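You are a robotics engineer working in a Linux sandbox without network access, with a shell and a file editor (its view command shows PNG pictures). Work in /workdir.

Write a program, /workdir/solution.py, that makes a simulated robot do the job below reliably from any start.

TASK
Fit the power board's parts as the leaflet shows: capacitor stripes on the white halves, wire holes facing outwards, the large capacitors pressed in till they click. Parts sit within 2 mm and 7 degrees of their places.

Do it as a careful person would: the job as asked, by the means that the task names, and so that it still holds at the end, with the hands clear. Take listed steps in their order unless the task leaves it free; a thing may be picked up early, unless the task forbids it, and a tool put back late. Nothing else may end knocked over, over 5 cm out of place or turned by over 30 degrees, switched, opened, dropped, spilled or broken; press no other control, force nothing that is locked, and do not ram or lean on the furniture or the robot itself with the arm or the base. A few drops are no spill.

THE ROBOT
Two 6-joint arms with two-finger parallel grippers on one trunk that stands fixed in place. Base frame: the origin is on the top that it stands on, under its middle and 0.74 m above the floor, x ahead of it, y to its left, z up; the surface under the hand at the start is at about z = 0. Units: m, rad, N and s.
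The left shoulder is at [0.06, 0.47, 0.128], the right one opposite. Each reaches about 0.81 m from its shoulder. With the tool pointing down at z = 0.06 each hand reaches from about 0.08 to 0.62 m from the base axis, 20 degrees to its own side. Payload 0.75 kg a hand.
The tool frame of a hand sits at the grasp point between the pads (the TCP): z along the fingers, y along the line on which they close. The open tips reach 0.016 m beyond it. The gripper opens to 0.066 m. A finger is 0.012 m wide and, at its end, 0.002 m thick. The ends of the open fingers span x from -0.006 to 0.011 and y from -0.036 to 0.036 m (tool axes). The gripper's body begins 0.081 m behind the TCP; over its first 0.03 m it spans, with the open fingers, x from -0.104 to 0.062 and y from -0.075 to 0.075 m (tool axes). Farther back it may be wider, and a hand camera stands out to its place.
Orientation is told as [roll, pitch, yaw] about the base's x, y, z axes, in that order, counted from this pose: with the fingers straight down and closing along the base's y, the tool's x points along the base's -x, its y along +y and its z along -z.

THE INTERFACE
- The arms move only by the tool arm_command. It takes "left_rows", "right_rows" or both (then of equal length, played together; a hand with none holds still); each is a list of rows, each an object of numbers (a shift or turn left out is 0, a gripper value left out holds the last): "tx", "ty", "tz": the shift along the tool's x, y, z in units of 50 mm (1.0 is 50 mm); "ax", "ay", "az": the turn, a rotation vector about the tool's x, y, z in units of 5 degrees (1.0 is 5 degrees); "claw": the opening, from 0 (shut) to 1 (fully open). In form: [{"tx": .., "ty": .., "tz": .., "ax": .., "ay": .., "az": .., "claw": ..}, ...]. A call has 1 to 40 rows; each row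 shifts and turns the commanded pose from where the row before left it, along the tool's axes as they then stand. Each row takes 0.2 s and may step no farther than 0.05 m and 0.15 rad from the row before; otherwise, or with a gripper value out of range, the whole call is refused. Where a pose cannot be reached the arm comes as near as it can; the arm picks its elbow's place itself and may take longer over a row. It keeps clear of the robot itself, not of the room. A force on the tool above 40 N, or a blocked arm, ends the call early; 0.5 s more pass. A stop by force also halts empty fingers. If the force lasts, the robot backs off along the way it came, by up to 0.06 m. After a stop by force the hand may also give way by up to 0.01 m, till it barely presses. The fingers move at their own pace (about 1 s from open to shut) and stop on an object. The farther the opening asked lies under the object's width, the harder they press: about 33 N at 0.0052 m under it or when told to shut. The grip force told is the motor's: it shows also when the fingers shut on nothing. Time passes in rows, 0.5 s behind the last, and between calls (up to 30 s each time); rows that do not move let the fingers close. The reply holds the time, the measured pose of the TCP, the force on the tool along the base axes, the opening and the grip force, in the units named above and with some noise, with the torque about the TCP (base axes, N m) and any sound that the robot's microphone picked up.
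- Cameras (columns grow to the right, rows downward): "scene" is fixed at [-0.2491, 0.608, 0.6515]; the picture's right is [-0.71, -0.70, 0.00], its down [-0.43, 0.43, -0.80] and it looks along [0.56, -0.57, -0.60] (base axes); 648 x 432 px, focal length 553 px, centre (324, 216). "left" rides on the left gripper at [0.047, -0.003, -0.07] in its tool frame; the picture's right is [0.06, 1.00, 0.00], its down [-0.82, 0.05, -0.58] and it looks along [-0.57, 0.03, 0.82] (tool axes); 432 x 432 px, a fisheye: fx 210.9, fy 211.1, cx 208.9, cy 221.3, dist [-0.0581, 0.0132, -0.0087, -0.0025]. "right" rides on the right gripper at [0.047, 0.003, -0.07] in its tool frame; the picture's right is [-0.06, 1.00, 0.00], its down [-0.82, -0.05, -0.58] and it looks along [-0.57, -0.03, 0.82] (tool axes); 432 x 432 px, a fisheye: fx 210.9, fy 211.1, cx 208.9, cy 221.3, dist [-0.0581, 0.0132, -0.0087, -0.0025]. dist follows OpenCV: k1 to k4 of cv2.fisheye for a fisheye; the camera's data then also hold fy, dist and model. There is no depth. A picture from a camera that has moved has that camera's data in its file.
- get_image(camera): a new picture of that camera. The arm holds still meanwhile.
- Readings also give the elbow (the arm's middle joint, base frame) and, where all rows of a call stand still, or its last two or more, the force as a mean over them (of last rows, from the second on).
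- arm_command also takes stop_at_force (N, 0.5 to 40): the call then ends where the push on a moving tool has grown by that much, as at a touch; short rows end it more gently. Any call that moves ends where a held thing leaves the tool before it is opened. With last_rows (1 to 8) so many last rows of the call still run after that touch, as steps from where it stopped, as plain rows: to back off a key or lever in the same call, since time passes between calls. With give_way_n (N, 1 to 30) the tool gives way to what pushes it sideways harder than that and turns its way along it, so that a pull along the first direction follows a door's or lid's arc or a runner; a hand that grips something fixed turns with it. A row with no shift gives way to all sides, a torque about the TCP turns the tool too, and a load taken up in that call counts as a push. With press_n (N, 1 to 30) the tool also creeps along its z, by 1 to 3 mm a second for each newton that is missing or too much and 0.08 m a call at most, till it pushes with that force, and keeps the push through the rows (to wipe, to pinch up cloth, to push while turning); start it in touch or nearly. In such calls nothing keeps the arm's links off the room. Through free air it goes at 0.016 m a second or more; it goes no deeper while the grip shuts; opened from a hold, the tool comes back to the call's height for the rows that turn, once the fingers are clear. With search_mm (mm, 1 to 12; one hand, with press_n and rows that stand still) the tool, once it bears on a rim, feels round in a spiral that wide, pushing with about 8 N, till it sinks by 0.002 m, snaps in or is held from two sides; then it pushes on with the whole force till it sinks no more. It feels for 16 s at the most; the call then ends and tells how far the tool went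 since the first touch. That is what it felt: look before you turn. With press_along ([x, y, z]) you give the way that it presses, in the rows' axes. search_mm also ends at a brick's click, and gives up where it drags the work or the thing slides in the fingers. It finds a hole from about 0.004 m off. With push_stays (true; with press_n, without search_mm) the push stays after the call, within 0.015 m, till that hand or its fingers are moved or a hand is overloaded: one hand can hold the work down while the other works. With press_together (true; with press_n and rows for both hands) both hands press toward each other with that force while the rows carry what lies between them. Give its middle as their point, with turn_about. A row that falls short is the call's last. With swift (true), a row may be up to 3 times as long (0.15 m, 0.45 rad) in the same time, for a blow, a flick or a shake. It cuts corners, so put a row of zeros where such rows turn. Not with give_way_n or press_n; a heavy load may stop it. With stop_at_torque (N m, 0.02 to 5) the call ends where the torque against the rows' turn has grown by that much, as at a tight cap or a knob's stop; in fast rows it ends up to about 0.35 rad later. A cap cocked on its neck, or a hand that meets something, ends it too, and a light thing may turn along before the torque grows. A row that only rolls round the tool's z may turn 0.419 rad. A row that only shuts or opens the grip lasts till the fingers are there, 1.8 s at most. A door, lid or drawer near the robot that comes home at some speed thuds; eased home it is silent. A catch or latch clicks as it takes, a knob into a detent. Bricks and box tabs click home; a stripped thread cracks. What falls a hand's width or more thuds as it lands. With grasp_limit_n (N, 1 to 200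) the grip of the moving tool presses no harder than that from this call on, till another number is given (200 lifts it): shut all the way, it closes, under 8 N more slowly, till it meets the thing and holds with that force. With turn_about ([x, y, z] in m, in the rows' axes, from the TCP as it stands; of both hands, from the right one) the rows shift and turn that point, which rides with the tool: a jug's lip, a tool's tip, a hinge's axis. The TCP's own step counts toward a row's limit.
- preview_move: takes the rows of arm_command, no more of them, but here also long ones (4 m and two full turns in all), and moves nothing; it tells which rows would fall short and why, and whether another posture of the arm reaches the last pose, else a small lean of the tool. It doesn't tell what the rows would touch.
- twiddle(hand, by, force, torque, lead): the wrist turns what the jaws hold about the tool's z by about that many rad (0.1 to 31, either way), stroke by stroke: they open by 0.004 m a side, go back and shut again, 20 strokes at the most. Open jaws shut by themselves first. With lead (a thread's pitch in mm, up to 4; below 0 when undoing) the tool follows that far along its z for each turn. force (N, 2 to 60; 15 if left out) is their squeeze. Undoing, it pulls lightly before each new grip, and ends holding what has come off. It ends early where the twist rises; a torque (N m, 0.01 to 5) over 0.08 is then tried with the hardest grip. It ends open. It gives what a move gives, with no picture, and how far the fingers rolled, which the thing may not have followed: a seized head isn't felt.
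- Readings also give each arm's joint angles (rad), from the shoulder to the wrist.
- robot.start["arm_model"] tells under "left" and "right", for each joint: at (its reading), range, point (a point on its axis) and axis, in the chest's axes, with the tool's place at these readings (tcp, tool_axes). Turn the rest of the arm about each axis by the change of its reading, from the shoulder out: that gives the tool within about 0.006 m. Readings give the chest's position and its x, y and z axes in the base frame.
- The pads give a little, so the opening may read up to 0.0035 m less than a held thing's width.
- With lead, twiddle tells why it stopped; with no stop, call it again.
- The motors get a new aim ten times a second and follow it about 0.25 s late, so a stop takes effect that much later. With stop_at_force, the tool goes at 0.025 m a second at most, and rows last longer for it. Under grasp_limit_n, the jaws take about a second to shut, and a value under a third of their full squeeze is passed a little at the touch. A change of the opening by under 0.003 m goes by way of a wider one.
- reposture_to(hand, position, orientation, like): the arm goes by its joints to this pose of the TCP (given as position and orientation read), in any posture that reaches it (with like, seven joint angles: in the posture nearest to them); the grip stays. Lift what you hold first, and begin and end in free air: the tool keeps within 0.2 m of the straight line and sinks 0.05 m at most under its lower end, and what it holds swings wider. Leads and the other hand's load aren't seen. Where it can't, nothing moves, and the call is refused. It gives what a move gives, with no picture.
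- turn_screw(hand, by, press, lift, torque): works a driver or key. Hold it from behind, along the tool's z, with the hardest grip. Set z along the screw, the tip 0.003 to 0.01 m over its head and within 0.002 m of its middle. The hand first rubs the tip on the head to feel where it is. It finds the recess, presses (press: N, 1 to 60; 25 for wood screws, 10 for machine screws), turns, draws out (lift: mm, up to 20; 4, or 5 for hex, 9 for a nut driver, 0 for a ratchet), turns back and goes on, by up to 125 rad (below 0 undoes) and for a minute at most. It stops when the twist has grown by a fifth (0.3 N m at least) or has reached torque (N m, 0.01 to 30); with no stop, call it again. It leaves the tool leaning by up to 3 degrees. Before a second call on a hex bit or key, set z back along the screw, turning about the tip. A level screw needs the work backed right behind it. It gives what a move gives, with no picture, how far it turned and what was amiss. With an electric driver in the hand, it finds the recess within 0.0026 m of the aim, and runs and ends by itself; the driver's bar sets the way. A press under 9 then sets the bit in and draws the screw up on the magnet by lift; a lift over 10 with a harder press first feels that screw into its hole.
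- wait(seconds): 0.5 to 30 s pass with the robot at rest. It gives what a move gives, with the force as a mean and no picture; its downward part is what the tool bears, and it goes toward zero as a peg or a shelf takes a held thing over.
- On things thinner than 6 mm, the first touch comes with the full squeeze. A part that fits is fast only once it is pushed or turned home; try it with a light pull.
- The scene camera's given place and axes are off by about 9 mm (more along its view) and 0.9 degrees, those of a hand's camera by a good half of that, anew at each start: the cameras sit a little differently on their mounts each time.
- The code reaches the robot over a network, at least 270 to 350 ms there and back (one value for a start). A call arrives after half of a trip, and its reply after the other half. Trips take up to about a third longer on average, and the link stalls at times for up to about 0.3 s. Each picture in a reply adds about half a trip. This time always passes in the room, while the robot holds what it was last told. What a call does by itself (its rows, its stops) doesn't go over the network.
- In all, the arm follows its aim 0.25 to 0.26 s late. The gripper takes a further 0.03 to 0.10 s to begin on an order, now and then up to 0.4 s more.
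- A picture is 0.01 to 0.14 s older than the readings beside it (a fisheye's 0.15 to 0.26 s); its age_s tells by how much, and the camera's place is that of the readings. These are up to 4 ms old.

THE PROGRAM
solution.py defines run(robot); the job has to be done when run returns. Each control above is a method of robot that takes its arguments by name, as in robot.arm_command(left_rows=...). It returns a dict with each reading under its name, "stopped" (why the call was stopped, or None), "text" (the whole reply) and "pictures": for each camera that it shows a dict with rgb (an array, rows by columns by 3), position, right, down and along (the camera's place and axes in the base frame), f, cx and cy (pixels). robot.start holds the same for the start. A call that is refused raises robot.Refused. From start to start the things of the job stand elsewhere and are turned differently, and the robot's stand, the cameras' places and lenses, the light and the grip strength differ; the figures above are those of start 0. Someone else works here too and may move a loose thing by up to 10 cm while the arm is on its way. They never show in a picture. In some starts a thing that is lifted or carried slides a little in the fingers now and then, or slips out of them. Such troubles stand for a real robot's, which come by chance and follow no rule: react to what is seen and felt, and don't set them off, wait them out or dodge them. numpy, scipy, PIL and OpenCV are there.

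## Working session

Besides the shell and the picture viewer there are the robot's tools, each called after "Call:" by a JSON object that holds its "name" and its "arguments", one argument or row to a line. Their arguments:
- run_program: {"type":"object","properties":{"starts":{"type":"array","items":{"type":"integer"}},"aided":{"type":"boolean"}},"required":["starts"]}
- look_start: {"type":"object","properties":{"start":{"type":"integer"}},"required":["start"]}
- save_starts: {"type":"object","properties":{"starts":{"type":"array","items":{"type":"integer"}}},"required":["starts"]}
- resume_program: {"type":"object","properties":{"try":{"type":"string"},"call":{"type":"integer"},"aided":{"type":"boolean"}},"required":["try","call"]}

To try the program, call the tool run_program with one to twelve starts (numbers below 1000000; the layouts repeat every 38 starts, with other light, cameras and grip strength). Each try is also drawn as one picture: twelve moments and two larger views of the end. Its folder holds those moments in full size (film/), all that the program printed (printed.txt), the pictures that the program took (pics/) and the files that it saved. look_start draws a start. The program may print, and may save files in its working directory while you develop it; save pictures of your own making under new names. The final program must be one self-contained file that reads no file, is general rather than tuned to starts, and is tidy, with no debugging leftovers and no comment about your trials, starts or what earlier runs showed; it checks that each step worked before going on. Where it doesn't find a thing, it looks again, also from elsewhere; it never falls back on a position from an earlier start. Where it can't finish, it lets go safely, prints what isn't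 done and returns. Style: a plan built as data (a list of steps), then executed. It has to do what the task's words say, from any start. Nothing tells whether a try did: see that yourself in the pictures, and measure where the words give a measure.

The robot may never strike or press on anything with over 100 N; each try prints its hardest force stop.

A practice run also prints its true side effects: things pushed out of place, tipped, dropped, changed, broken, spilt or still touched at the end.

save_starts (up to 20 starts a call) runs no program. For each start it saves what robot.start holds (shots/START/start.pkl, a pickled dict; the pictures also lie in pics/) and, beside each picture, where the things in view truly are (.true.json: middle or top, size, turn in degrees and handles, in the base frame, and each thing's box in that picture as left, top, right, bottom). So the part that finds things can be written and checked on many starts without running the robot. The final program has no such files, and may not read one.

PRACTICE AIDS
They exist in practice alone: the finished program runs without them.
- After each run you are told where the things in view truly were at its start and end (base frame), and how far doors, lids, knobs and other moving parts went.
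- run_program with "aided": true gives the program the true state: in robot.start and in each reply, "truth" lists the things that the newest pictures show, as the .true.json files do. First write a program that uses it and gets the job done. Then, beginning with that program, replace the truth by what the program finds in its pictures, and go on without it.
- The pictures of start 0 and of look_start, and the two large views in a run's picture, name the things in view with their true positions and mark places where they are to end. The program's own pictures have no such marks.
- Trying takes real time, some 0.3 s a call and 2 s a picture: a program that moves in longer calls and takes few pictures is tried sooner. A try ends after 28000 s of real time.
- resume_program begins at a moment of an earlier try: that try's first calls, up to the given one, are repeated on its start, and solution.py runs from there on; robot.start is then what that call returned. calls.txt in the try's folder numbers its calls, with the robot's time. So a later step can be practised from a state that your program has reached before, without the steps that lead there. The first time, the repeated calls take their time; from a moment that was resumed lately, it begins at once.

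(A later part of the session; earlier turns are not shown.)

View /workdir/tmp/m.png

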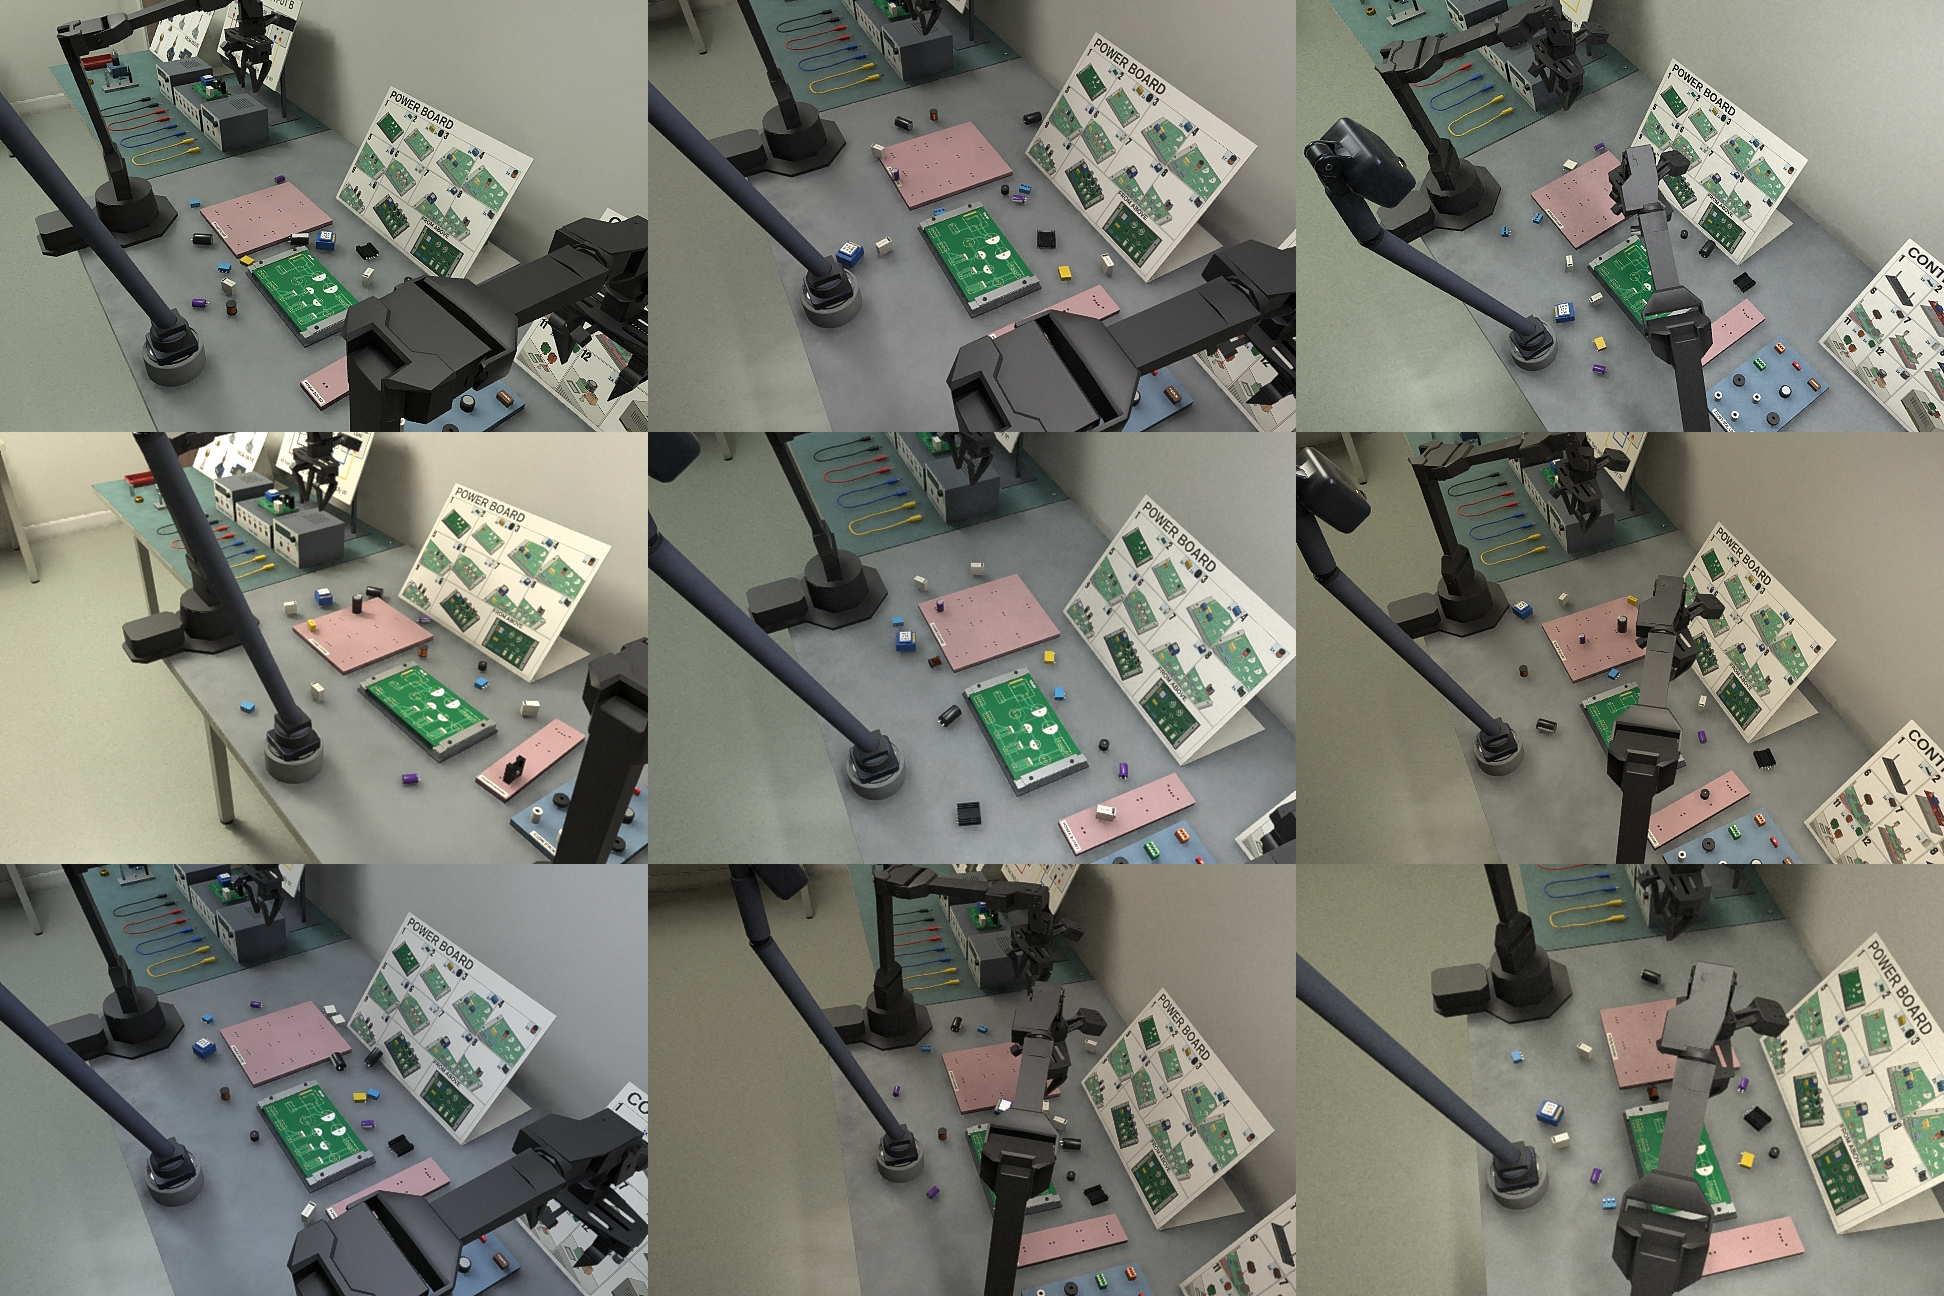

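```bash
cd /workdir; cat > tmp/tr.py <<'E'
import json,glob,sys,pickle
def truth(s):
    out={}
    for c in ('scene','right','left'):
        for t in json.load(open(f'/workdir/shots/{s}/pics/000_{c}.true.json'))['things']:
            out[(t['name'],tuple(t['centre']))]=t
    return list(out.values())
if __name__=='__main__':
  for s in range(38):
    d=pickle.load(open(f'/workdir/shots/{s}/start.pkl','rb'))
    T=truth(s)
    f=lambda v:' '.join('%.2f'%x for x in v)
    print(s,'L',f(d['left_position']),'R',f(d['right_position']),[ (t['name'][:6],*t['centre'][:2],t['yaw']) for t in T if 'block' in t['name'] or 'holder' in t['name'] or 'leaf' in t['name']], 'cam',f(d['pictures']['scene']['position']),d['chest position'])
E
python3 tmp/tr.py; python3 - <<'E'
import sys; sys.path.insert(0,'/workdir/tmp')
from tr import truth
import numpy as np, cv2
im=np.full((900,1300,3),255,np.uint8)
def P(x,y): return int(650-y*1000),int(800-x*1000)
col={'buzzer':(0,0,0),'film capacitor':(0,200,220),'screw terminal':(255,150,0),'choke':(0,80,160),'small capacitor':(200,0,150),'power relay':(150,150,150),'transformer':(200,0,0),'heat sink':(0,120,0),'large capacitor':(0,0,255)}
for s in range(38):
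    for t in truth(s):
        if t['name'] in col: cv2.circle(im,P(*t['centre'][:2]),5,col[t['name']],-1 if t['tilt'] in (0,1,2,3,90) else 1)
        elif 'block' in t['name'] or 'holder' in t['name'] or 'leaf' in t['name']:
            a=np.radians(t['yaw']);R=np.array([[np.cos(a),-np.sin(a)],[np.sin(a),np.cos(a)]])
            pts=[P(*(np.array(t['centre'][:2])+R@(np.array(t['size'][:2])*.5*q))) for q in ([1,1],[1,-1],[-1,-1],[-1,1])]
            cv2.polylines(im,[np.array(pts)],True,(180,220,180),1)
for y in(.47,-.47):
    cv2.circle(im,P(.06,y),60,(0,0,0),2)
    for r in (200,400,600):cv2.circle(im,P(.06,y),r,(200,200,200),1)
cv2.circle(im,P(0,0),10,(0,0,0),2)
cv2.imwrite('tmp/m.png',im)
E
```

```text
0 L 0.31 0.28 0.30 R 0.29 -0.02 0.24 [('power ', 0.275, -0.02, -90.0), ('wide p', 0.332, 0.258, -90.0)] cam -0.25 0.61 0.65 [-0.0001, 0.0002, 0.128]
1 L 0.36 0.40 0.30 R 0.40 -0.47 0.20 [('leafle', 0.589, -0.51, -90.0)] cam -0.15 -0.69 0.77 [0.0, 0.0, 0.128]
2 L 0.39 0.46 0.24 R 0.40 -0.47 0.20 [] cam -0.04 -0.62 0.82 [-0.0, 0.0001, 0.1281]
3 L 0.29 0.30 0.34 R 0.29 0.01 0.21 [('power ', 0.275, -0.02, -90.0), ('narrow', 0.325, -0.215, -90.0)] cam -0.16 -0.54 1.18 [-0.0, 0.0002, 0.1281]
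4 L 0.34 0.47 0.25 R 0.40 -0.47 0.20 [] cam -0.36 -0.63 0.74 [-0.0, -0.0, 0.1281]
5 L 0.36 0.42 0.28 R 0.40 -0.47 0.20 [] cam -0.05 -0.54 0.92 [-0.0002, 0.0, 0.1279]
6 L 0.31 0.28 0.33 R 0.34 -0.08 0.21 [('power ', 0.275, -0.07, -90.0), ('leafle', 0.588, 0.011, -89.0)] cam -0.07 -0.70 1.10 [0.0001, 0.0001, 0.1283]
7 L 0.38 0.39 0.26 R 0.40 -0.47 0.20 [] cam -0.04 -0.62 0.86 [-0.0, 0.0, 0.1281]
8 L 0.34 0.24 0.25 R 0.28 -0.05 0.24 [('power ', 0.225, -0.07, -90.0), ('wide p', 0.282, 0.208, -90.0)] cam -0.07 -0.79 1.03 [0.0, 0.0001, 0.128]
9 L 0.31 0.28 0.29 R 0.29 0.01 0.21 [('power ', 0.275, -0.02, -90.0), ('wide p', 0.332, 0.258, -90.0)] cam 0.07 -0.43 0.88 [0.0, -0.0, 0.1279]
10 L 0.31 0.28 0.32 R 0.29 -0.01 0.21 [('power ', 0.275, -0.02, -90.0), ('narrow', 0.325, -0.215, -90.0)] cam -0.07 -0.92 0.99 [-0.0001, -0.0001, 0.1281]
11 L 0.31 0.28 0.34 R 0.35 -0.06 0.24 [('power ', 0.275, -0.02, -90.0), ('narrow', 0.325, -0.215, -90.0)] cam 0.08 -0.10 1.03 [0.0, -0.0, 0.1279]
12 L 0.32 0.36 0.28 R 0.40 -0.47 0.20 [('leafle', 0.539, -0.51, -90.0)] cam -0.08 -0.47 0.98 [-0.0001, 0.0001, 0.1279]
13 L 0.31 0.28 0.29 R 0.34 -0.07 0.21 [('narrow', 0.325, -0.165, -90.0), ('power ', 0.275, 0.03, -90.0)] cam -0.26 -0.39 0.62 [-0.0002, 0.0001, 0.128]
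14 L 0.36 0.40 0.30 R 0.40 -0.47 0.20 [] cam -0.31 -0.57 0.72 [-0.0002, 0.0001, 0.128]
15 L 0.35 0.44 0.25 R 0.29 0.01 0.21 [('power ', 0.275, -0.02, -90.0), ('narrow', 0.325, -0.215, -90.0), ('wide p', 0.332, 0.258, -90.0)] cam 0.16 -0.59 0.67 [0.0, -0.0, 0.1278]
16 L 0.27 0.23 0.32 R 0.35 -0.03 0.21 [('power ', 0.275, -0.07, -90.0), ('leafle', 0.598, 0.014, -88.0)] cam -0.07 -0.40 0.83 [0.0001, 0.0001, 0.1281]
17 L 0.35 0.40 0.27 R 0.29 0.01 0.21 [('power ', 0.225, -0.07, -90.0), ('wide p', 0.282, 0.208, -90.0)] cam -0.12 0.51 0.87 [-0.0, 0.0002, 0.128]
18 L 0.32 0.38 0.34 R 0.29 -0.00 0.21 [('power ', 0.275, -0.02, -90.0), ('narrow', 0.325, -0.215, -90.0)] cam -0.01 -0.50 0.78 [0.0, 0.0, 0.1281]
19 L 0.29 0.20 0.30 R 0.35 -0.07 0.21 [('power ', 0.275, -0.07, -90.0), ('leafle', 0.603, -0.052, -89.0)] cam 0.10 -0.59 0.76 [0.0, 0.0, 0.128]
20 L 0.28 0.31 0.34 R 0.29 0.01 0.21 [('power ', 0.225, 0.08, -90.0), ('narrow', 0.228, -0.118, -92.0)] cam -0.36 -0.36 0.66 [0.0001, -0.0002, 0.128]
21 L 0.32 0.27 0.30 R 0.29 -0.02 0.21 [('power ', 0.275, -0.07, -90.0), ('wide p', 0.333, 0.207, -90.0)] cam 0.17 -0.78 0.30 [0.0002, 0.0, 0.128]
22 L 0.37 0.43 0.28 R 0.40 -0.47 0.20 [] cam -0.56 0.85 0.87 [-0.0002, -0.0001, 0.128]
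23 L 0.29 0.31 0.31 R 0.29 0.00 0.21 [('power ', 0.275, -0.02, -90.0), ('narrow', 0.287, -0.192, -88.0), ('wide p', 0.332, 0.258, -90.0)] cam -0.25 -0.72 1.48 [0.0001, 0.0002, 0.128]
24 L 0.29 0.20 0.28 R 0.35 -0.06 0.21 [('power ', 0.225, -0.07, -90.0), ('leafle', 0.559, -0.06, -92.0)] cam -0.04 0.88 0.53 [-0.0, 0.0, 0.128]
25 L 0.34 0.35 0.29 R 0.40 -0.47 0.20 [] cam -0.25 -0.89 1.01 [0.0001, -0.0002, 0.1279]
26 L 0.38 0.35 0.26 R 0.35 -0.06 0.21 [('power ', 0.275, -0.02, -90.0), ('narrow', 0.325, -0.215, -90.0)] cam 0.10 -0.41 0.88 [-0.0, 0.0, 0.1279]
27 L 0.32 0.15 0.27 R 0.40 -0.47 0.26 [] cam -0.12 -0.70 0.80 [0.0001, -0.0, 0.1279]
28 L 0.36 0.39 0.31 R 0.40 -0.47 0.20 [] cam -0.37 0.47 0.81 [-0.0, 0.0001, 0.1281]
29 L 0.30 0.29 0.30 R 0.34 -0.07 0.21 [('narrow', 0.325, -0.165, -90.0), ('power ', 0.275, 0.03, -90.0)] cam -0.15 -0.24 0.87 [0.0002, -0.0001, 0.128]
30 L 0.34 0.24 0.22 R 0.34 -0.09 0.21 [('wide p', 0.332, 0.258, -90.0), ('power ', 0.275, -0.02, -90.0)] cam -0.14 0.51 0.79 [-0.0001, 0.0, 0.1279]
31 L 0.34 0.24 0.22 R 0.29 -0.01 0.21 [('power ', 0.275, -0.02, -90.0), ('wide p', 0.333, 0.257, -90.0), ('narrow', 0.292, -0.216, -94.0)] cam -0.31 0.56 0.68 [0.0001, -0.0001, 0.128]
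32 L 0.35 0.38 0.24 R 0.29 -0.03 0.26 [('wide p', 0.292, 0.282, -90.0), ('power ', 0.225, 0.03, -90.0)] cam -0.15 0.69 0.81 [0.0001, -0.0001, 0.1281]
33 L 0.31 0.44 0.30 R 0.40 -0.47 0.20 [] cam 0.07 -0.53 0.95 [0.0, 0.0001, 0.1279]
34 L 0.38 0.32 0.24 R 0.29 -0.01 0.21 [('power ', 0.225, -0.07, -90.0), ('wide p', 0.282, 0.208, -90.0), ('leafle', 0.554, -0.025, -88.0)] cam -0.20 0.50 0.78 [0.0002, 0.0002, 0.1281]
35 L 0.34 0.47 0.24 R 0.40 -0.47 0.20 [('leafle', 0.589, -0.51, -90.0)] cam -0.18 -0.46 1.00 [-0.0, -0.0003, 0.128]
36 L 0.32 0.36 0.28 R 0.40 -0.47 0.20 [] cam -0.20 0.48 0.94 [-0.0002, 0.0001, 0.1279]
37 L 0.29 0.20 0.28 R 0.35 -0.03 0.21 [('power ', 0.275, -0.02, -90.0), ('wide p', 0.332, 0.258, -90.0)] cam -0.20 -0.32 0.76 [0.0, 0.0001, 0.1279]
```

View /workdir/tmp/m.png

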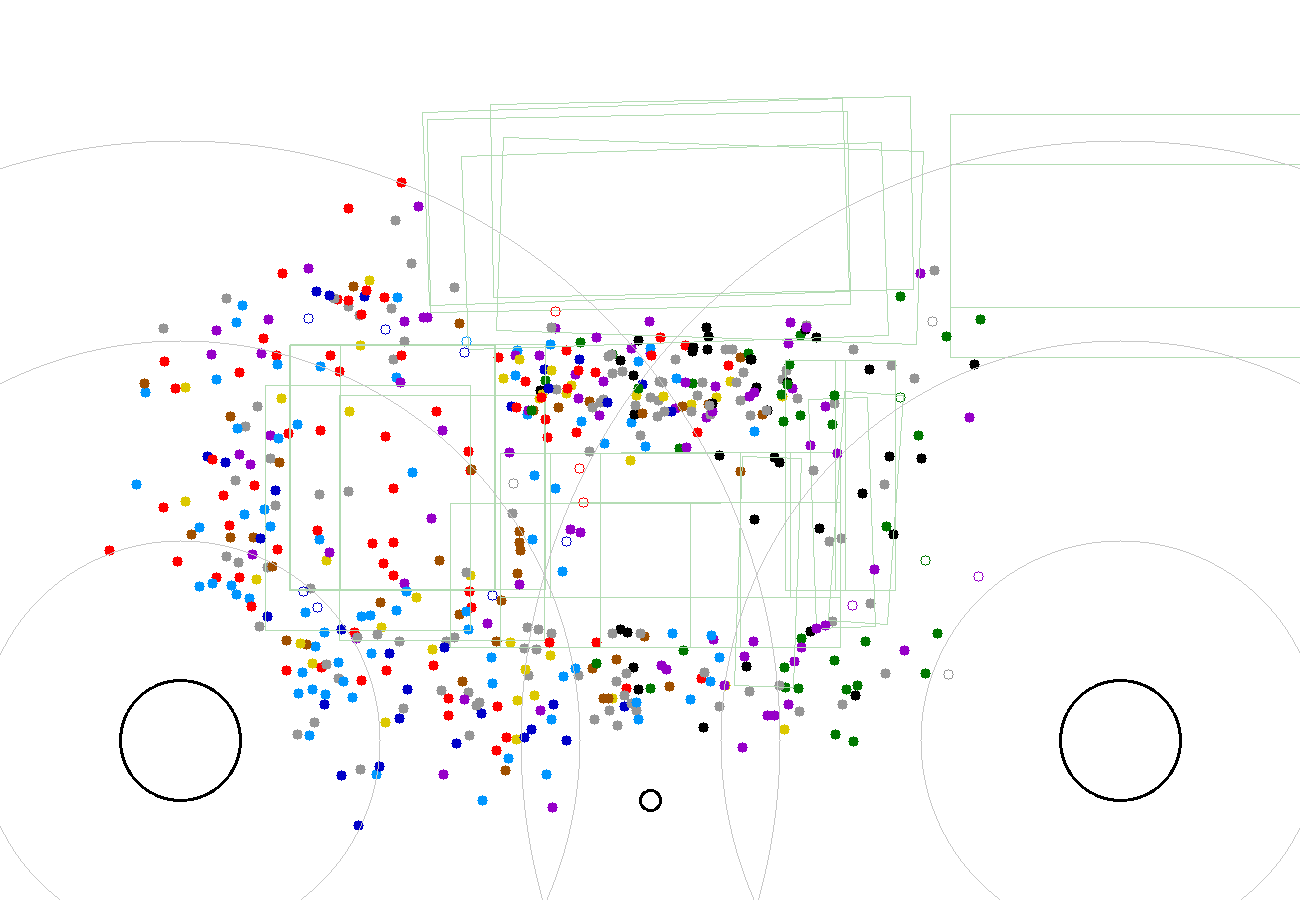

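Call:
{"name": "look_start", "arguments": {
  "start": 5
}}

```text
clock: 0.0
left_position: [0.3554, 0.4153, 0.2795]
left_orientation: [0.0, 0.01, 0.002]
left_contact_force: [0.0, 0.1, -0.1]
left_wrist_torque: [0.04, 0.0, -0.01]
left_grip_width: 0.0661
left_grip_force: 0.0
left_joint angles: [0.182, -0.176, 0.0, 1.595, 0.002, 1.733, 0.182]
left_elbow: [0.0662, 0.4691, 0.4341]
right_position: [0.3953, -0.4709, 0.2035]
right_orientation: [-0.003, 0.014, 0.002]
right_contact_force: [-0.1, 0.5, -0.5]
right_wrist_torque: [0.01, -0.03, 0.02]
right_grip_width: 0.0661
right_grip_force: 0.0
right_joint angles: [0.0, -0.066, 0.0, 1.73, -0.003, 1.492, -0.003]
right_elbow: [0.0999, -0.4701, 0.4309]
chest position: [-0.0002, 0.0, 0.1279]
chest axes: [[1.0, 0.0, 0.0], [0.0, 1.0, 0.0], [0.0, 0.0, 1.0]]
pictures: runs/003_start5/pics/000_scene.png, runs/003_start5/pics/000_right.png, runs/003_start5/pics/000_left.png
```

View /workdir/tmp/m.png

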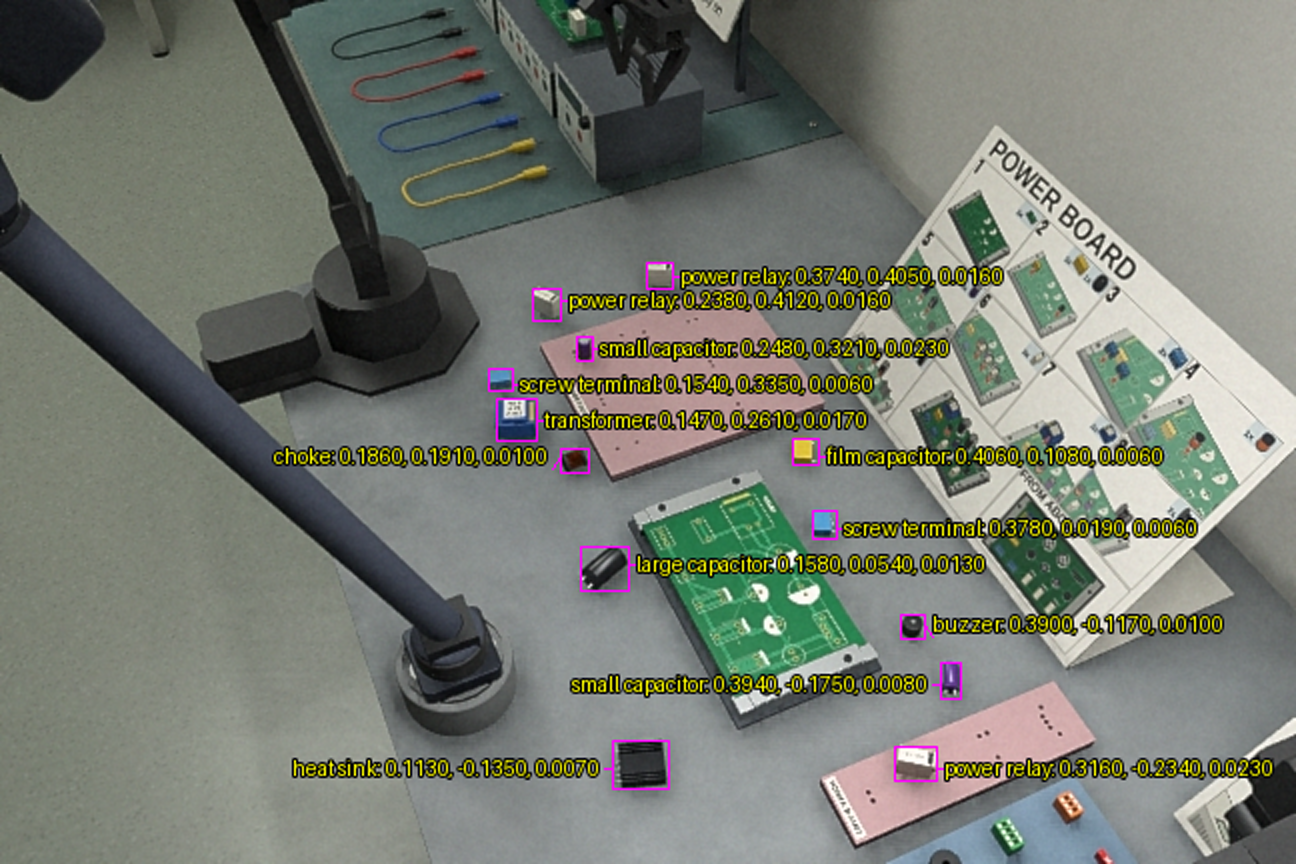

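```bash
mkdir -p /workdir/dev && cd /workdir/dev && cat > base.py <<'E'
import pickle, time
import numpy as np, cv2
from scipy.spatial.transform import Rotation as Rot
R0 = np.diag([-1.0, 1.0, -1.0])
def rv(v): return Rot.from_rotvec(np.asarray(v, float)).as_matrix()
def log(R): return Rot.from_matrix(R).as_rotvec()
def T(R=None, p=(0, 0, 0)):
    M = np.eye(4)
    if R is not None: M[:3, :3] = R
    M[:3, 3] = p
    return M
def inv(M): return T(M[:3, :3].T, -M[:3, :3].T @ M[:3, 3])
def rpy(o): return Rot.from_euler('xyz', o).as_matrix() @ R0
def D(x, y, z, yaw=0, pitch=0, roll=0): return T(rpy(np.radians([roll, pitch, yaw])), (x, y, z))
class Rig:
    def __init__(s, robot):
        s.r = robot; s.last = robot.start; s.log = []
        s.cmd = {h: s.meas(h) for h in ('left', 'right')}
    def meas(s, h): return T(rpy(s.last[h + '_orientation']), s.last[h + '_position'])
    def rec(s, kind, rep, **k):
        s.last = rep
        s.log.append(dict(kind=kind, rep=rep, cmd={h: v.copy() for h, v in s.cmd.items()}, **k))
        return rep
    def rows(s, A, B, step=0.03, turn=0.12, n=None):
        d = B[:3, 3] - A[:3, 3]; w = log(A[:3, :3].T @ B[:3, :3])
        n = n or max(1, int(np.ceil(max(np.linalg.norm(d) / step, np.linalg.norm(w) / turn))))
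        out = []
        for i in range(n):
            t = (A[:3, :3] @ rv(w * i / n)).T @ d / n / 0.05; a = w / n / np.radians(5)
            out.append(dict(zip(('tx', 'ty', 'tz', 'ax', 'ay', 'az'), map(float, (*t, *a)))))
        return out
    def go(s, h, B, claw=None, step=0.03, turn=0.12, hold=0, n=None, **k):
        rows = s.rows(s.cmd[h], B, step, turn, n) + [dict(tx=0.0) for _ in range(hold)]
        if claw is not None: rows[0]['claw'] = claw
        s.cmd[h] = B.copy()
        for i in range(0, len(rows), 40):
            rep = s.rec('go', s.r.arm_command(**{h + '_rows': rows[i:i + 40]}, **k), hand=h)
        return rep
    def pic(s, c, tag=''):
        return s.rec('pic', s.r.get_image(camera=c), cam=c, tag=tag)
    def err(s, h):
        M = s.meas(h); C = s.cmd[h]
        return np.round((M[:3, 3] - C[:3, 3]) * 1000, 1), np.round(np.degrees(log(M[:3, :3] @ C[:3, :3].T)), 2)
    def save(s): pickle.dump(dict(start=s.r.start, log=s.log), open('log.pkl', 'wb'))
E
cat > e1.py <<'E'
def run(robot):
    g = Rig(robot); h = 'right'
    import os; print(os.getcwd(), os.cpu_count(), [a for a in dir(robot) if not a.startswith('_')])
    def view(B, tag):
        t=time.time()
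        r = g.go(h, B, hold=2); print(tag, g.err(h), r['stopped'], r['clock'], list(r.get('pictures', {})), r[h+'_joint angles'], r[h+'_contact_force'], round(time.time()-t,1))
        r = g.pic(h, tag); print('   ', g.err(h), r['clock'], round(time.time()-t,1))
        return r
    r = view(D(0.27, -0.02, 0.16, 0, 0), 'board1'); print(r['text'])
    view(D(0.25, -0.02, 0.10, 0, 25), 'board2')
    view(D(0.25, -0.08, 0.05, 0, 25), 'board3')
    view(D(0.25, -0.02, 0.05, 0, 25), 'board4')
    view(D(0.25, 0.04, 0.05, 0, 25), 'board5')
    view(D(0.30, -0.02, 0.2, 0, 0), 'up')
    for y in (-0.13, -0.02, 0.08):
        view(D(0.47, y, 0.20, 0, -15), 'leaf')
        view(D(0.45, y, 0.12, 0, -10), 'leaf')
    view(D(0.40, -0.09, 0.06, 0, 0), 'parts')
    r = g.go(h, D(0.3, -0.09, 0.2, 0, 0)); print(r['text'])
    print(robot.preview_move(right_rows=[dict(tx=-1.0)]*8))
    g.save()
E
cat base.py e1.py > ../solution.py
```

```text
(no output)
```

Call:
{"name": "run_program", "arguments": {
  "starts": [0],
  "aided": true
}}

```text
start 0: the program crashed; ended at 2 s after 2 calls; force stops 0; side effects: none; picture: runs/004_start0/film.png
truly, at the start (base frame, m): buzzer middle [0.272, -0.169, 0.01], turned -128.0 degrees; film capacitor middle [0.078, 0.265, 0.006], turned -108.0 degrees; screw terminal middle [0.495, 0.408, 0.006], turned -89.0 degrees; screw terminal middle [0.423, 0.254, 0.019], turned 36.0 degrees; choke middle [0.164, 0.006, 0.014], turned 80.0 degrees; small capacitor middle [0.404, -0.099, 0.008], turned 71.0 degrees; small capacitor middle [0.472, 0.095, 0.008], turned -31.0 degrees; power relay middle [0.428, -0.093, 0.016], turned -129.0 degrees; power relay middle [0.401, 0.047, 0.016], turned 122.0 degrees; power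 relay middle [0.485, 0.291, 0.016], turned 133.0 degrees; transformer middle [0.344, 0.443, 0.017], turned 58.0 degrees; heat sink middle [0.167, -0.287, 0.022], turned 161.0 degrees; large capacitor middle [0.312, 0.257, 0.03], turned 82.0 degrees; large capacitor middle [0.209, 0.181, 0.029], turned 27.0 degrees; power board holder middle [0.275, -0.02, 0.014], turned -90.0 degrees; wide parts block middle [0.332, 0.258, 0.006], turned -90.0 degrees
truly, at the end (base frame, m): buzzer middle [0.272, -0.169, 0.01], turned -128.0 degrees; film capacitor middle [0.078, 0.265, 0.006], turned -108.0 degrees; screw terminal middle [0.495, 0.408, 0.006], turned -89.0 degrees; screw terminal middle [0.423, 0.254, 0.019], turned 36.0 degrees; choke middle [0.164, 0.006, 0.014], turned 80.0 degrees; small capacitor middle [0.404, -0.099, 0.008], turned 71.0 degrees; small capacitor middle [0.472, 0.095, 0.008], turned -31.0 degrees; power relay middle [0.428, -0.093, 0.016], turned -129.0 degrees; power relay middle [0.401, 0.047, 0.016], turned 122.0 degrees; power relay middle [0.485, 0.291, 0.016], turned 133.0 degrees; transformer middle [0.344, 0.443, 0.017], turned 58.0 degrees; heat sink middle [0.167, -0.287, 0.022], turned 161.0 degrees; large capacitor middle [0.312, 0.257, 0.03], turned 82.0 degrees; large capacitor middle [0.209, 0.181, 0.029], turned 27.0 degrees; power board holder middle [0.275, -0.02, 0.014], turned -90.0 degrees; narrow parts block middle [0.325, -0.215, 0.006], turned -90.0 degrees
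/workdir/runs/004_start0 2 ['Refused', 'start']
board1 (array([ 1. ,  1.5, -9.2]), array([-0.92,  0.51,  0.12])) None 1.7 [] [1.133, 0.527, 0.0, 1.066, 0.002, 1.567, 1.129] [5.6, 9.7, 0.8] 1.6
Traceback (most recent call last):
  File "solution.py", line 53, in run
    r = view(D(0.27, -0.02, 0.16, 0, 0), 'board1'); print(r['text'])
  File "solution.py", line 51, in view
    r = g.pic(h, tag); print('   ', g.err(h), r['clock'], round(time.time()-t,1))
                                    ~~~~~^^^
  File "solution.py", line 42, in err
    M = s.meas(h); C = s.cmd[h]
  File "solution.py", line 19, in meas
    def meas(s, h): return T(rpy(s.last[h + '_orientation']), s.last[h + '_position'])
                                 ~~~~~~^^^^^^^^^^^^^^^^^^^^
KeyError: 'right_orientation'
```

```bash
cd /workdir/dev && python3 - <<'E'
s=open('base.py').read()
s=s.replace("        s.last = rep\n","        s.last = {**s.last, **rep}\n")
open('base.py','w').write(s)
E
cat base.py e1.py > ../solution.py; ls -R ../runs/004_start0; cat ../runs/004_start0/calls.txt
```

```text
../runs/004_start0:
calls.txt
film
film.png
pics
printed.txt
solution.py

../runs/004_start0/film:
00_0s.png
01_0s.png
02_0s.png
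03_0s.png
04_0s.png
05_0s.png
06_2s.png
07_2s.png
08_2s.png
09_2s.png
10_2s.png
11_2s.png

../runs/004_start0/pics:
000_left.json
000_left.png
000_right.json
000_right.png
000_scene.json
000_scene.png
002_right.json
002_right.png
1 1.7 s arm_command
2 2.1 s get_image
```

Call:
{"name": "run_program", "arguments": {
  "starts": [0]
}}

```text
start 0: the program crashed; ended at 2 s after 2 calls; force stops 0; side effects: none; picture: runs/005_start0/film.png
truly, at the start (base frame, m): buzzer middle [0.272, -0.169, 0.01], turned -128.0 degrees; film capacitor middle [0.078, 0.265, 0.006], turned -108.0 degrees; screw terminal middle [0.495, 0.408, 0.006], turned -89.0 degrees; screw terminal middle [0.423, 0.254, 0.019], turned 36.0 degrees; choke middle [0.164, 0.006, 0.014], turned 80.0 degrees; small capacitor middle [0.404, -0.099, 0.008], turned 71.0 degrees; small capacitor middle [0.472, 0.095, 0.008], turned -31.0 degrees; power relay middle [0.428, -0.093, 0.016], turned -129.0 degrees; power relay middle [0.401, 0.047, 0.016], turned 122.0 degrees; power relay middle [0.485, 0.291, 0.016], turned 133.0 degrees; transformer middle [0.344, 0.443, 0.017], turned 58.0 degrees; heat sink middle [0.167, -0.287, 0.022], turned 161.0 degrees; large capacitor middle [0.312, 0.257, 0.03], turned 82.0 degrees; large capacitor middle [0.209, 0.181, 0.029], turned 27.0 degrees; power board holder middle [0.275, -0.02, 0.014], turned -90.0 degrees; wide parts block middle [0.332, 0.258, 0.006], turned -90.0 degrees
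truly, at the end (base frame, m): buzzer middle [0.272, -0.169, 0.01], turned -128.0 degrees; film capacitor middle [0.078, 0.265, 0.006], turned -108.0 degrees; screw terminal middle [0.495, 0.408, 0.006], turned -89.0 degrees; screw terminal middle [0.423, 0.254, 0.019], turned 36.0 degrees; choke middle [0.164, 0.006, 0.014], turned 80.0 degrees; small capacitor middle [0.404, -0.099, 0.008], turned 71.0 degrees; small capacitor middle [0.472, 0.095, 0.008], turned -31.0 degrees; power relay middle [0.428, -0.093, 0.016], turned -129.0 degrees; power relay middle [0.401, 0.047, 0.016], turned 122.0 degrees; power relay middle [0.485, 0.291, 0.016], turned 133.0 degrees; transformer middle [0.344, 0.443, 0.017], turned 58.0 degrees; heat sink middle [0.167, -0.287, 0.022], turned 161.0 degrees; large capacitor middle [0.312, 0.257, 0.03], turned 82.0 degrees; large capacitor middle [0.209, 0.181, 0.029], turned 27.0 degrees; power board holder middle [0.275, -0.02, 0.014], turned -90.0 degrees; narrow parts block middle [0.325, -0.215, 0.006], turned -90.0 degrees
/workdir/runs/005_start0 2 ['Refused', 'start']
board1 (array([ 1.5,  1.6, -9.2]), array([-0.92,  0.51,  0.12])) None 1.7 [] [1.133, 0.527, 0.0, 1.065, 0.002, 1.567, 1.129] [5.6, 9.7, 0.8] 1.4
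Traceback (most recent call last):
  File "solution.py", line 53, in run
    r = view(D(0.27, -0.02, 0.16, 0, 0), 'board1'); print(r['text'])
  File "solution.py", line 51, in view
    r = g.pic(h, tag); print('   ', g.err(h), r['clock'], round(time.time()-t,1))
                                              ~^^^^^^^^^
KeyError: 'clock'
```

```bash
cd /workdir/dev && sed -i "s/print('   ', g.err(h), r\['clock'\], round/print('   ', list(r), round/" e1.py; cat base.py e1.py > ../solution.py; tail -22 ../solution.py | head -8
```

```text
    def save(s): pickle.dump(dict(start=s.r.start, log=s.log), open('log.pkl', 'wb'))
def run(robot):
    g = Rig(robot); h = 'right'
    import os; print(os.getcwd(), os.cpu_count(), [a for a in dir(robot) if not a.startswith('_')])
    def view(B, tag):
        t=time.time()
        r = g.go(h, B, hold=2); print(tag, g.err(h), r['stopped'], r['clock'], list(r.get('pictures', {})), r[h+'_joint angles'], r[h+'_contact_force'], round(time.time()-t,1))
        r = g.pic(h, tag); print('   ', list(r), round(time.time()-t,1))
```

Call:
{"name": "run_program", "arguments": {
  "starts": [0],
  "aided": true
}}

```text
start 0: the program ran to its end; ended at 34 s after 28 calls; force stops 0; side effects: power kit narrow was pushed out of place; picture: runs/006_start0/film.png
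truly, at the start (base frame, m): buzzer middle [0.272, -0.169, 0.01], turned -128.0 degrees; film capacitor middle [0.078, 0.265, 0.006], turned -108.0 degrees; screw terminal middle [0.495, 0.408, 0.006], turned -89.0 degrees; screw terminal middle [0.423, 0.254, 0.019], turned 36.0 degrees; choke middle [0.164, 0.006, 0.014], turned 80.0 degrees; small capacitor middle [0.404, -0.099, 0.008], turned 71.0 degrees; small capacitor middle [0.472, 0.095, 0.008], turned -31.0 degrees; power relay middle [0.428, -0.093, 0.016], turned -129.0 degrees; power relay middle [0.401, 0.047, 0.016], turned 122.0 degrees; power relay middle [0.485, 0.291, 0.016], turned 133.0 degrees; transformer middle [0.344, 0.443, 0.017], turned 58.0 degrees; heat sink middle [0.167, -0.287, 0.022], turned 161.0 degrees; large capacitor middle [0.312, 0.257, 0.03], turned 82.0 degrees; large capacitor middle [0.209, 0.181, 0.029], turned 27.0 degrees; power board holder middle [0.275, -0.02, 0.014], turned -90.0 degrees; wide parts block middle [0.332, 0.258, 0.006], turned -90.0 degrees
truly, at the end (base frame, m): buzzer middle [0.272, -0.169, 0.01], turned -128.0 degrees; film capacitor middle [0.078, 0.265, 0.006], turned -108.0 degrees; screw terminal middle [0.495, 0.408, 0.006], turned -89.0 degrees; screw terminal middle [0.423, 0.254, 0.019], turned 36.0 degrees; choke middle [0.164, 0.006, 0.014], turned 80.0 degrees; small capacitor middle [0.337, -0.225, 0.008], turned 89.0 degrees; small capacitor middle [0.472, 0.095, 0.008], turned -31.0 degrees; power relay middle [0.422, -0.124, 0.007], turned -126.0 degrees; power relay middle [0.401, 0.047, 0.016], turned 122.0 degrees; power relay middle [0.485, 0.291, 0.016], turned 133.0 degrees; transformer middle [0.344, 0.443, 0.017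], turned 58.0 degrees; heat sink middle [0.167, -0.287, 0.022], turned 161.0 degrees; large capacitor middle [0.312, 0.257, 0.03], turned 82.0 degrees; large capacitor middle [0.209, 0.181, 0.029], turned 27.0 degrees; narrow parts block middle [0.306, -0.265, 0.006], turned -90.0 degrees; thumb nut middle [0.292, -0.318, 0.021], turned -90.0 degrees
ose from here)', 'right hand would fall short': 'row 6, 7, 8 (row 6: the arm is stretched; short by 0.029 m and 0.0 rad; no clear posture reaches the last pose from here)', 'truth': [{'name': 'buzzer', 'centre': [0.272, -0.169, 0.01], 'size': [0.018, 0.018, 0.02], 'yaw': -128.0, 'tilt': 0, 'foot_top_z': [0.0, 0.02]}, {'name': 'film capacitor', 'centre': [0.078, 0.265, 0.006], 'size': [0.026, 0.011, 0.025], 'yaw': -108.0, 'tilt': 90, 'foot_top_z': [0.0, 0.011]}, {'name': 'screw terminal', 'centre': [0.495, 0.408, 0.006], 'size': [0.023, 0.012, 0.023], 'yaw': -89.0, 'tilt': 90, 'foot_top_z': [0.0, 0.013]}, {'name': 'screw terminal', 'centre': [0.423, 0.254, 0.019], 'size': [0.023, 0.012, 0.023], 'yaw': 36.0, 'tilt': 2, 'foot_top_z': [0.007, 0.031]}, {'name': 'choke', 'centre': [0.164, 0.006, 0.014], 'size': [0.02, 0.02, 0.028], 'yaw': 80.0, 'tilt': 0, 'foot_top_z': [0.0, 0.028]}, {'name': 'small capacitor', 'centre': [0.337, -0.225, 0.008], 'size': [0.016, 0.016, 0.031], 'yaw': 89.0, 'tilt': 90, 'foot_top_z': [-0.003, 0.019]}, {'name': 'small capacitor', 'centre': [0.472, 0.095, 0.008], 'size': [0.016, 0.016, 0.031], 'yaw': -31.0, 'tilt': 90, 'foot_top_z': [0.0, 0.016]}, {'name': 'power relay', 'centre': [0.422, -0.124, 0.007], 'size': [0.013, 0.029, 0.031], 'yaw': -126.0, 'tilt': 90, 'foot_top_z': [0.0, 0.013]}, {'name': 'power relay', 'centre': [0.401, 0.047, 0.016], 'size': [0.013, 0.029, 0.031], 'yaw': 122.0, 'tilt': 0, 'foot_top_z':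 [0.0, 0.031]}, {'name': 'power relay', 'centre': [0.485, 0.291, 0.016], 'size': [0.013, 0.029, 0.031], 'yaw': 133.0, 'tilt': 0, 'foot_top_z': [0.0, 0.031]}, {'name': 'transformer', 'centre': [0.344, 0.443, 0.017], 'size': [0.041, 0.035, 0.034], 'yaw': 58.0, 'tilt': 0, 'foot_top_z': [0.0, 0.034]}, {'name': 'heat sink', 'centre': [0.167, -0.287, 0.022], 'size': [0.035, 0.013, 0.044], 'yaw': 161.0, 'tilt': 0, 'foot_top_z': [0.0, 0.044]}, {'name': 'large capacitor', 'centre': [0.312, 0.257, 0.03], 'size': [0.025, 0.025, 0.046], 'yaw': 82.0, 'tilt': 0, 'foot_top_z': [0.007, 0.053]}, {'name': 'large capacitor', 'centre': [0.209, 0.181, 0.029], 'size': [0.025, 0.025, 0.046], 'yaw': 27.0, 'tilt': 2, 'foot_top_z': [0.005, 0.053]}, {'name': 'narrow parts block', 'centre': [0.306, -0.265, 0.006], 'size': [0.06, 0.23, 0.012], 'yaw': -90.0, 'tilt': 0, 'foot_top_z': [0.0, 0.012]}, {'name': 'thumb nut', 'centre': [0.292, -0.318, 0.021], 'size': [0.024, 0.024, 0.013], 'yaw': -90.0, 'tilt': 0, 'foot_top_z': [0.014, 0.027]}], 'pictures': {}}
```

```bash
cd /workdir; cut -c1-330 runs/006_start0/printed.txt | grep -v '^    ' | head -60; grep '^    ' runs/006_start0/printed.txt | head -3; ls runs/006_start0 runs/006_start0/pics | head -70 | tr '\n' ' '
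```

```text
/workdir/runs/006_start0 2 ['Refused', 'start']
board1 (array([ 1.5,  1.6, -9.2]), array([-0.92,  0.51,  0.12])) None 1.7 [] [1.133, 0.527, 0.0, 1.065, 0.002, 1.567, 1.129] [5.6, 9.7, 0.8] 1.8
taken
board2 (array([-0.7, -0.2,  5.8]), array([ 0.52, -0.48, -0.01])) None 4.3 [] [1.025, 0.642, 0.0, 1.08, 0.368, 1.639, 1.007] [-3.5, -4.0, 0.2] 2.0
board3 (array([-3.1,  1.1, -4.6]), array([-0.57,  0.61,  0.1 ])) None 6.8 [] [0.963, 0.548, 0.0, 1.463, 0.363, 1.417, 0.855] [4.5, 7.2, -1.5] 1.9
board4 (array([ 0.6, -0.4,  2.4]), array([ 0.36, -0.3 ,  0.12])) None 8.9 [] [1.023, 0.696, 0.0, 1.164, 0.368, 1.515, 0.955] [-4.9, -7.2, 0.2] 1.9
board5 (array([0.9, 3.7, 2.4]), array([ 0.26, -0.42,  0.11])) None 11.0 [] [1.08, 0.977, 0.0, 0.635, 0.384, 1.728, 1.098] [-4.8, -11.8, -0.5] 1.8
up (array([  0.3,   0.6, -10.9]), array([-0.69,  0.52, -0.28])) None 13.9 [] [1.08, 0.593, 0.0, 0.826, 0.002, 1.738, 1.084] [4.0, 5.5, -1.2] 2.4
leaf (array([ 0. , -2.4, -8.5]), array([-0.33,  1.19, -0.2 ])) None 17.1 [] [0.752, 0.504, 0.0, 0.988, -0.168, 1.478, 0.756] [3.8, 1.2, -0.9] 2.8
leaf (array([ 0.6, -3.7, -5.3]), array([-0.28,  0.72, -0.16])) None 19.4 [] [0.754, 0.501, 0.0, 1.239, -0.119, 1.288, 0.782] [5.9, 5.7, 0.6] 1.9
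leaf (array([ -7.3, -26.6, -16.4]), array([ 0.39,  1.31, -0.13])) None 21.9 [] [0.871, 0.922, 0.0, 0.253, -0.183, 1.803, 0.815] [-1.1, -2.9, -1.0] 2.1
leaf (array([ -6.1, -26.5, -27.6]), array([-0.8 ,  2.21,  0.16])) None 24.2 [] [0.874, 0.798, 0.0, 0.791, -0.112, 1.478, 0.874] [9.6, 11.3, 1.5] 2.1
leaf (array([-21.1, -98.8, -73.3]), array([0.28, 5.09, 0.  ])) None 26.1 [] [0.904, 1.025, 0.0, 0.241, -0.134, 1.765, 0.869] [-2.9, -2.7, 1.2] 1.7
leaf (array([ -29. , -102.5,  -88. ]), array([-1.08,  5.82, -0.13])) None 28.4 [] [0.916, 0.895, 0.0, 0.801, -0.07, 1.415, 0.925] [8.6, 11.3, -0.9] 2.1
parts (array([-29.7, -66.4, -41.2]), array([4.56, 0.84, 3.87])) None 31.5 [] [0.759, 0.426, 0.0, 1.703, 0.084, 0.974, 0.646] [11.1, 20.4, 22.5] 3.1
clock: 34.0
left_position: [0.3093, 0.282, 0.3004]
left_orientation: [0.007, 0.011, 0.0]
left_contact_force: [0.2, -1.0, 0.5]
left_wrist_torque: [0.04, -0.05, -0.01]
left_grip_width: 0.066
left_grip_force: 0.0
left_joint angles: [0.646, -0.124, 0.0, 1.47, 0.002, 1.808, 0.646]
left_elbow: [0.078, 0.4569, 0.4331]
right_position: [0.2766, -0.1943, 0.1306]
right_orientation: [-0.007, 0.096, 0.0]
right_contact_force: [0.1, 1.5, -2.8]
right_wrist_torque: [0.13, -0.09, -0.05]
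right_grip_width: 0.066
right_grip_force: 0.0
right_joint angles: [0.866, 0.065, 0.0, 1.824, 0.072, 1.321, 0.845]
right_elbow: [0.1109, -0.4102, 0.4239]
right joints allow a turn about the tool's z of: [2.094, -3.84]
chest position: [-0.0001, 0.0002, 0.128]
chest axes: [[1.0, 0.0, 0.0], [0.0, 1.0, 0.0], [0.0, 0.0, 1.0]]
{'stopped': None, 'text': 'right hand would fall short: row 6, 7, 8 (row 6: the arm is stretched; short by 0.029 m and 0.0 rad; no clear posture reaches the last pose from here)', 'right hand would fall short': 'row 6, 7, 8 (row 6: the arm is stretched; short by 0.029 m and 0.0 rad; no clear posture reaches the last pose from he
    ['stopped', 'text', 'taken', 'truth', 'pictures'] 3.2
    ['stopped', 'text', 'taken', 'truth', 'pictures'] 3.7
    ['stopped', 'text', 'taken', 'truth', 'pictures'] 3.5
runs/006_start0: calls.txt film film.png log.pkl pics printed.txt solution.py  runs/006_start0/pics: 000_left.json 000_left.png 000_right.json 000_right.png 000_scene.json 000_scene.png 002_right.json 002_right.png 004_right.json 004_right.png 007_right.json 007_right.png 009_right.json 009_right.png 011_right.json 011_right.png 014_right.json 014_right.png 016_right.json 016_right.png 019_right.json 019_right.png 021_right.json 021_right.png 023_right.json 023_right.png 026_right.json 026_right.png 028_right.json 028_right.png 031_right.json 031_right.png 
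```

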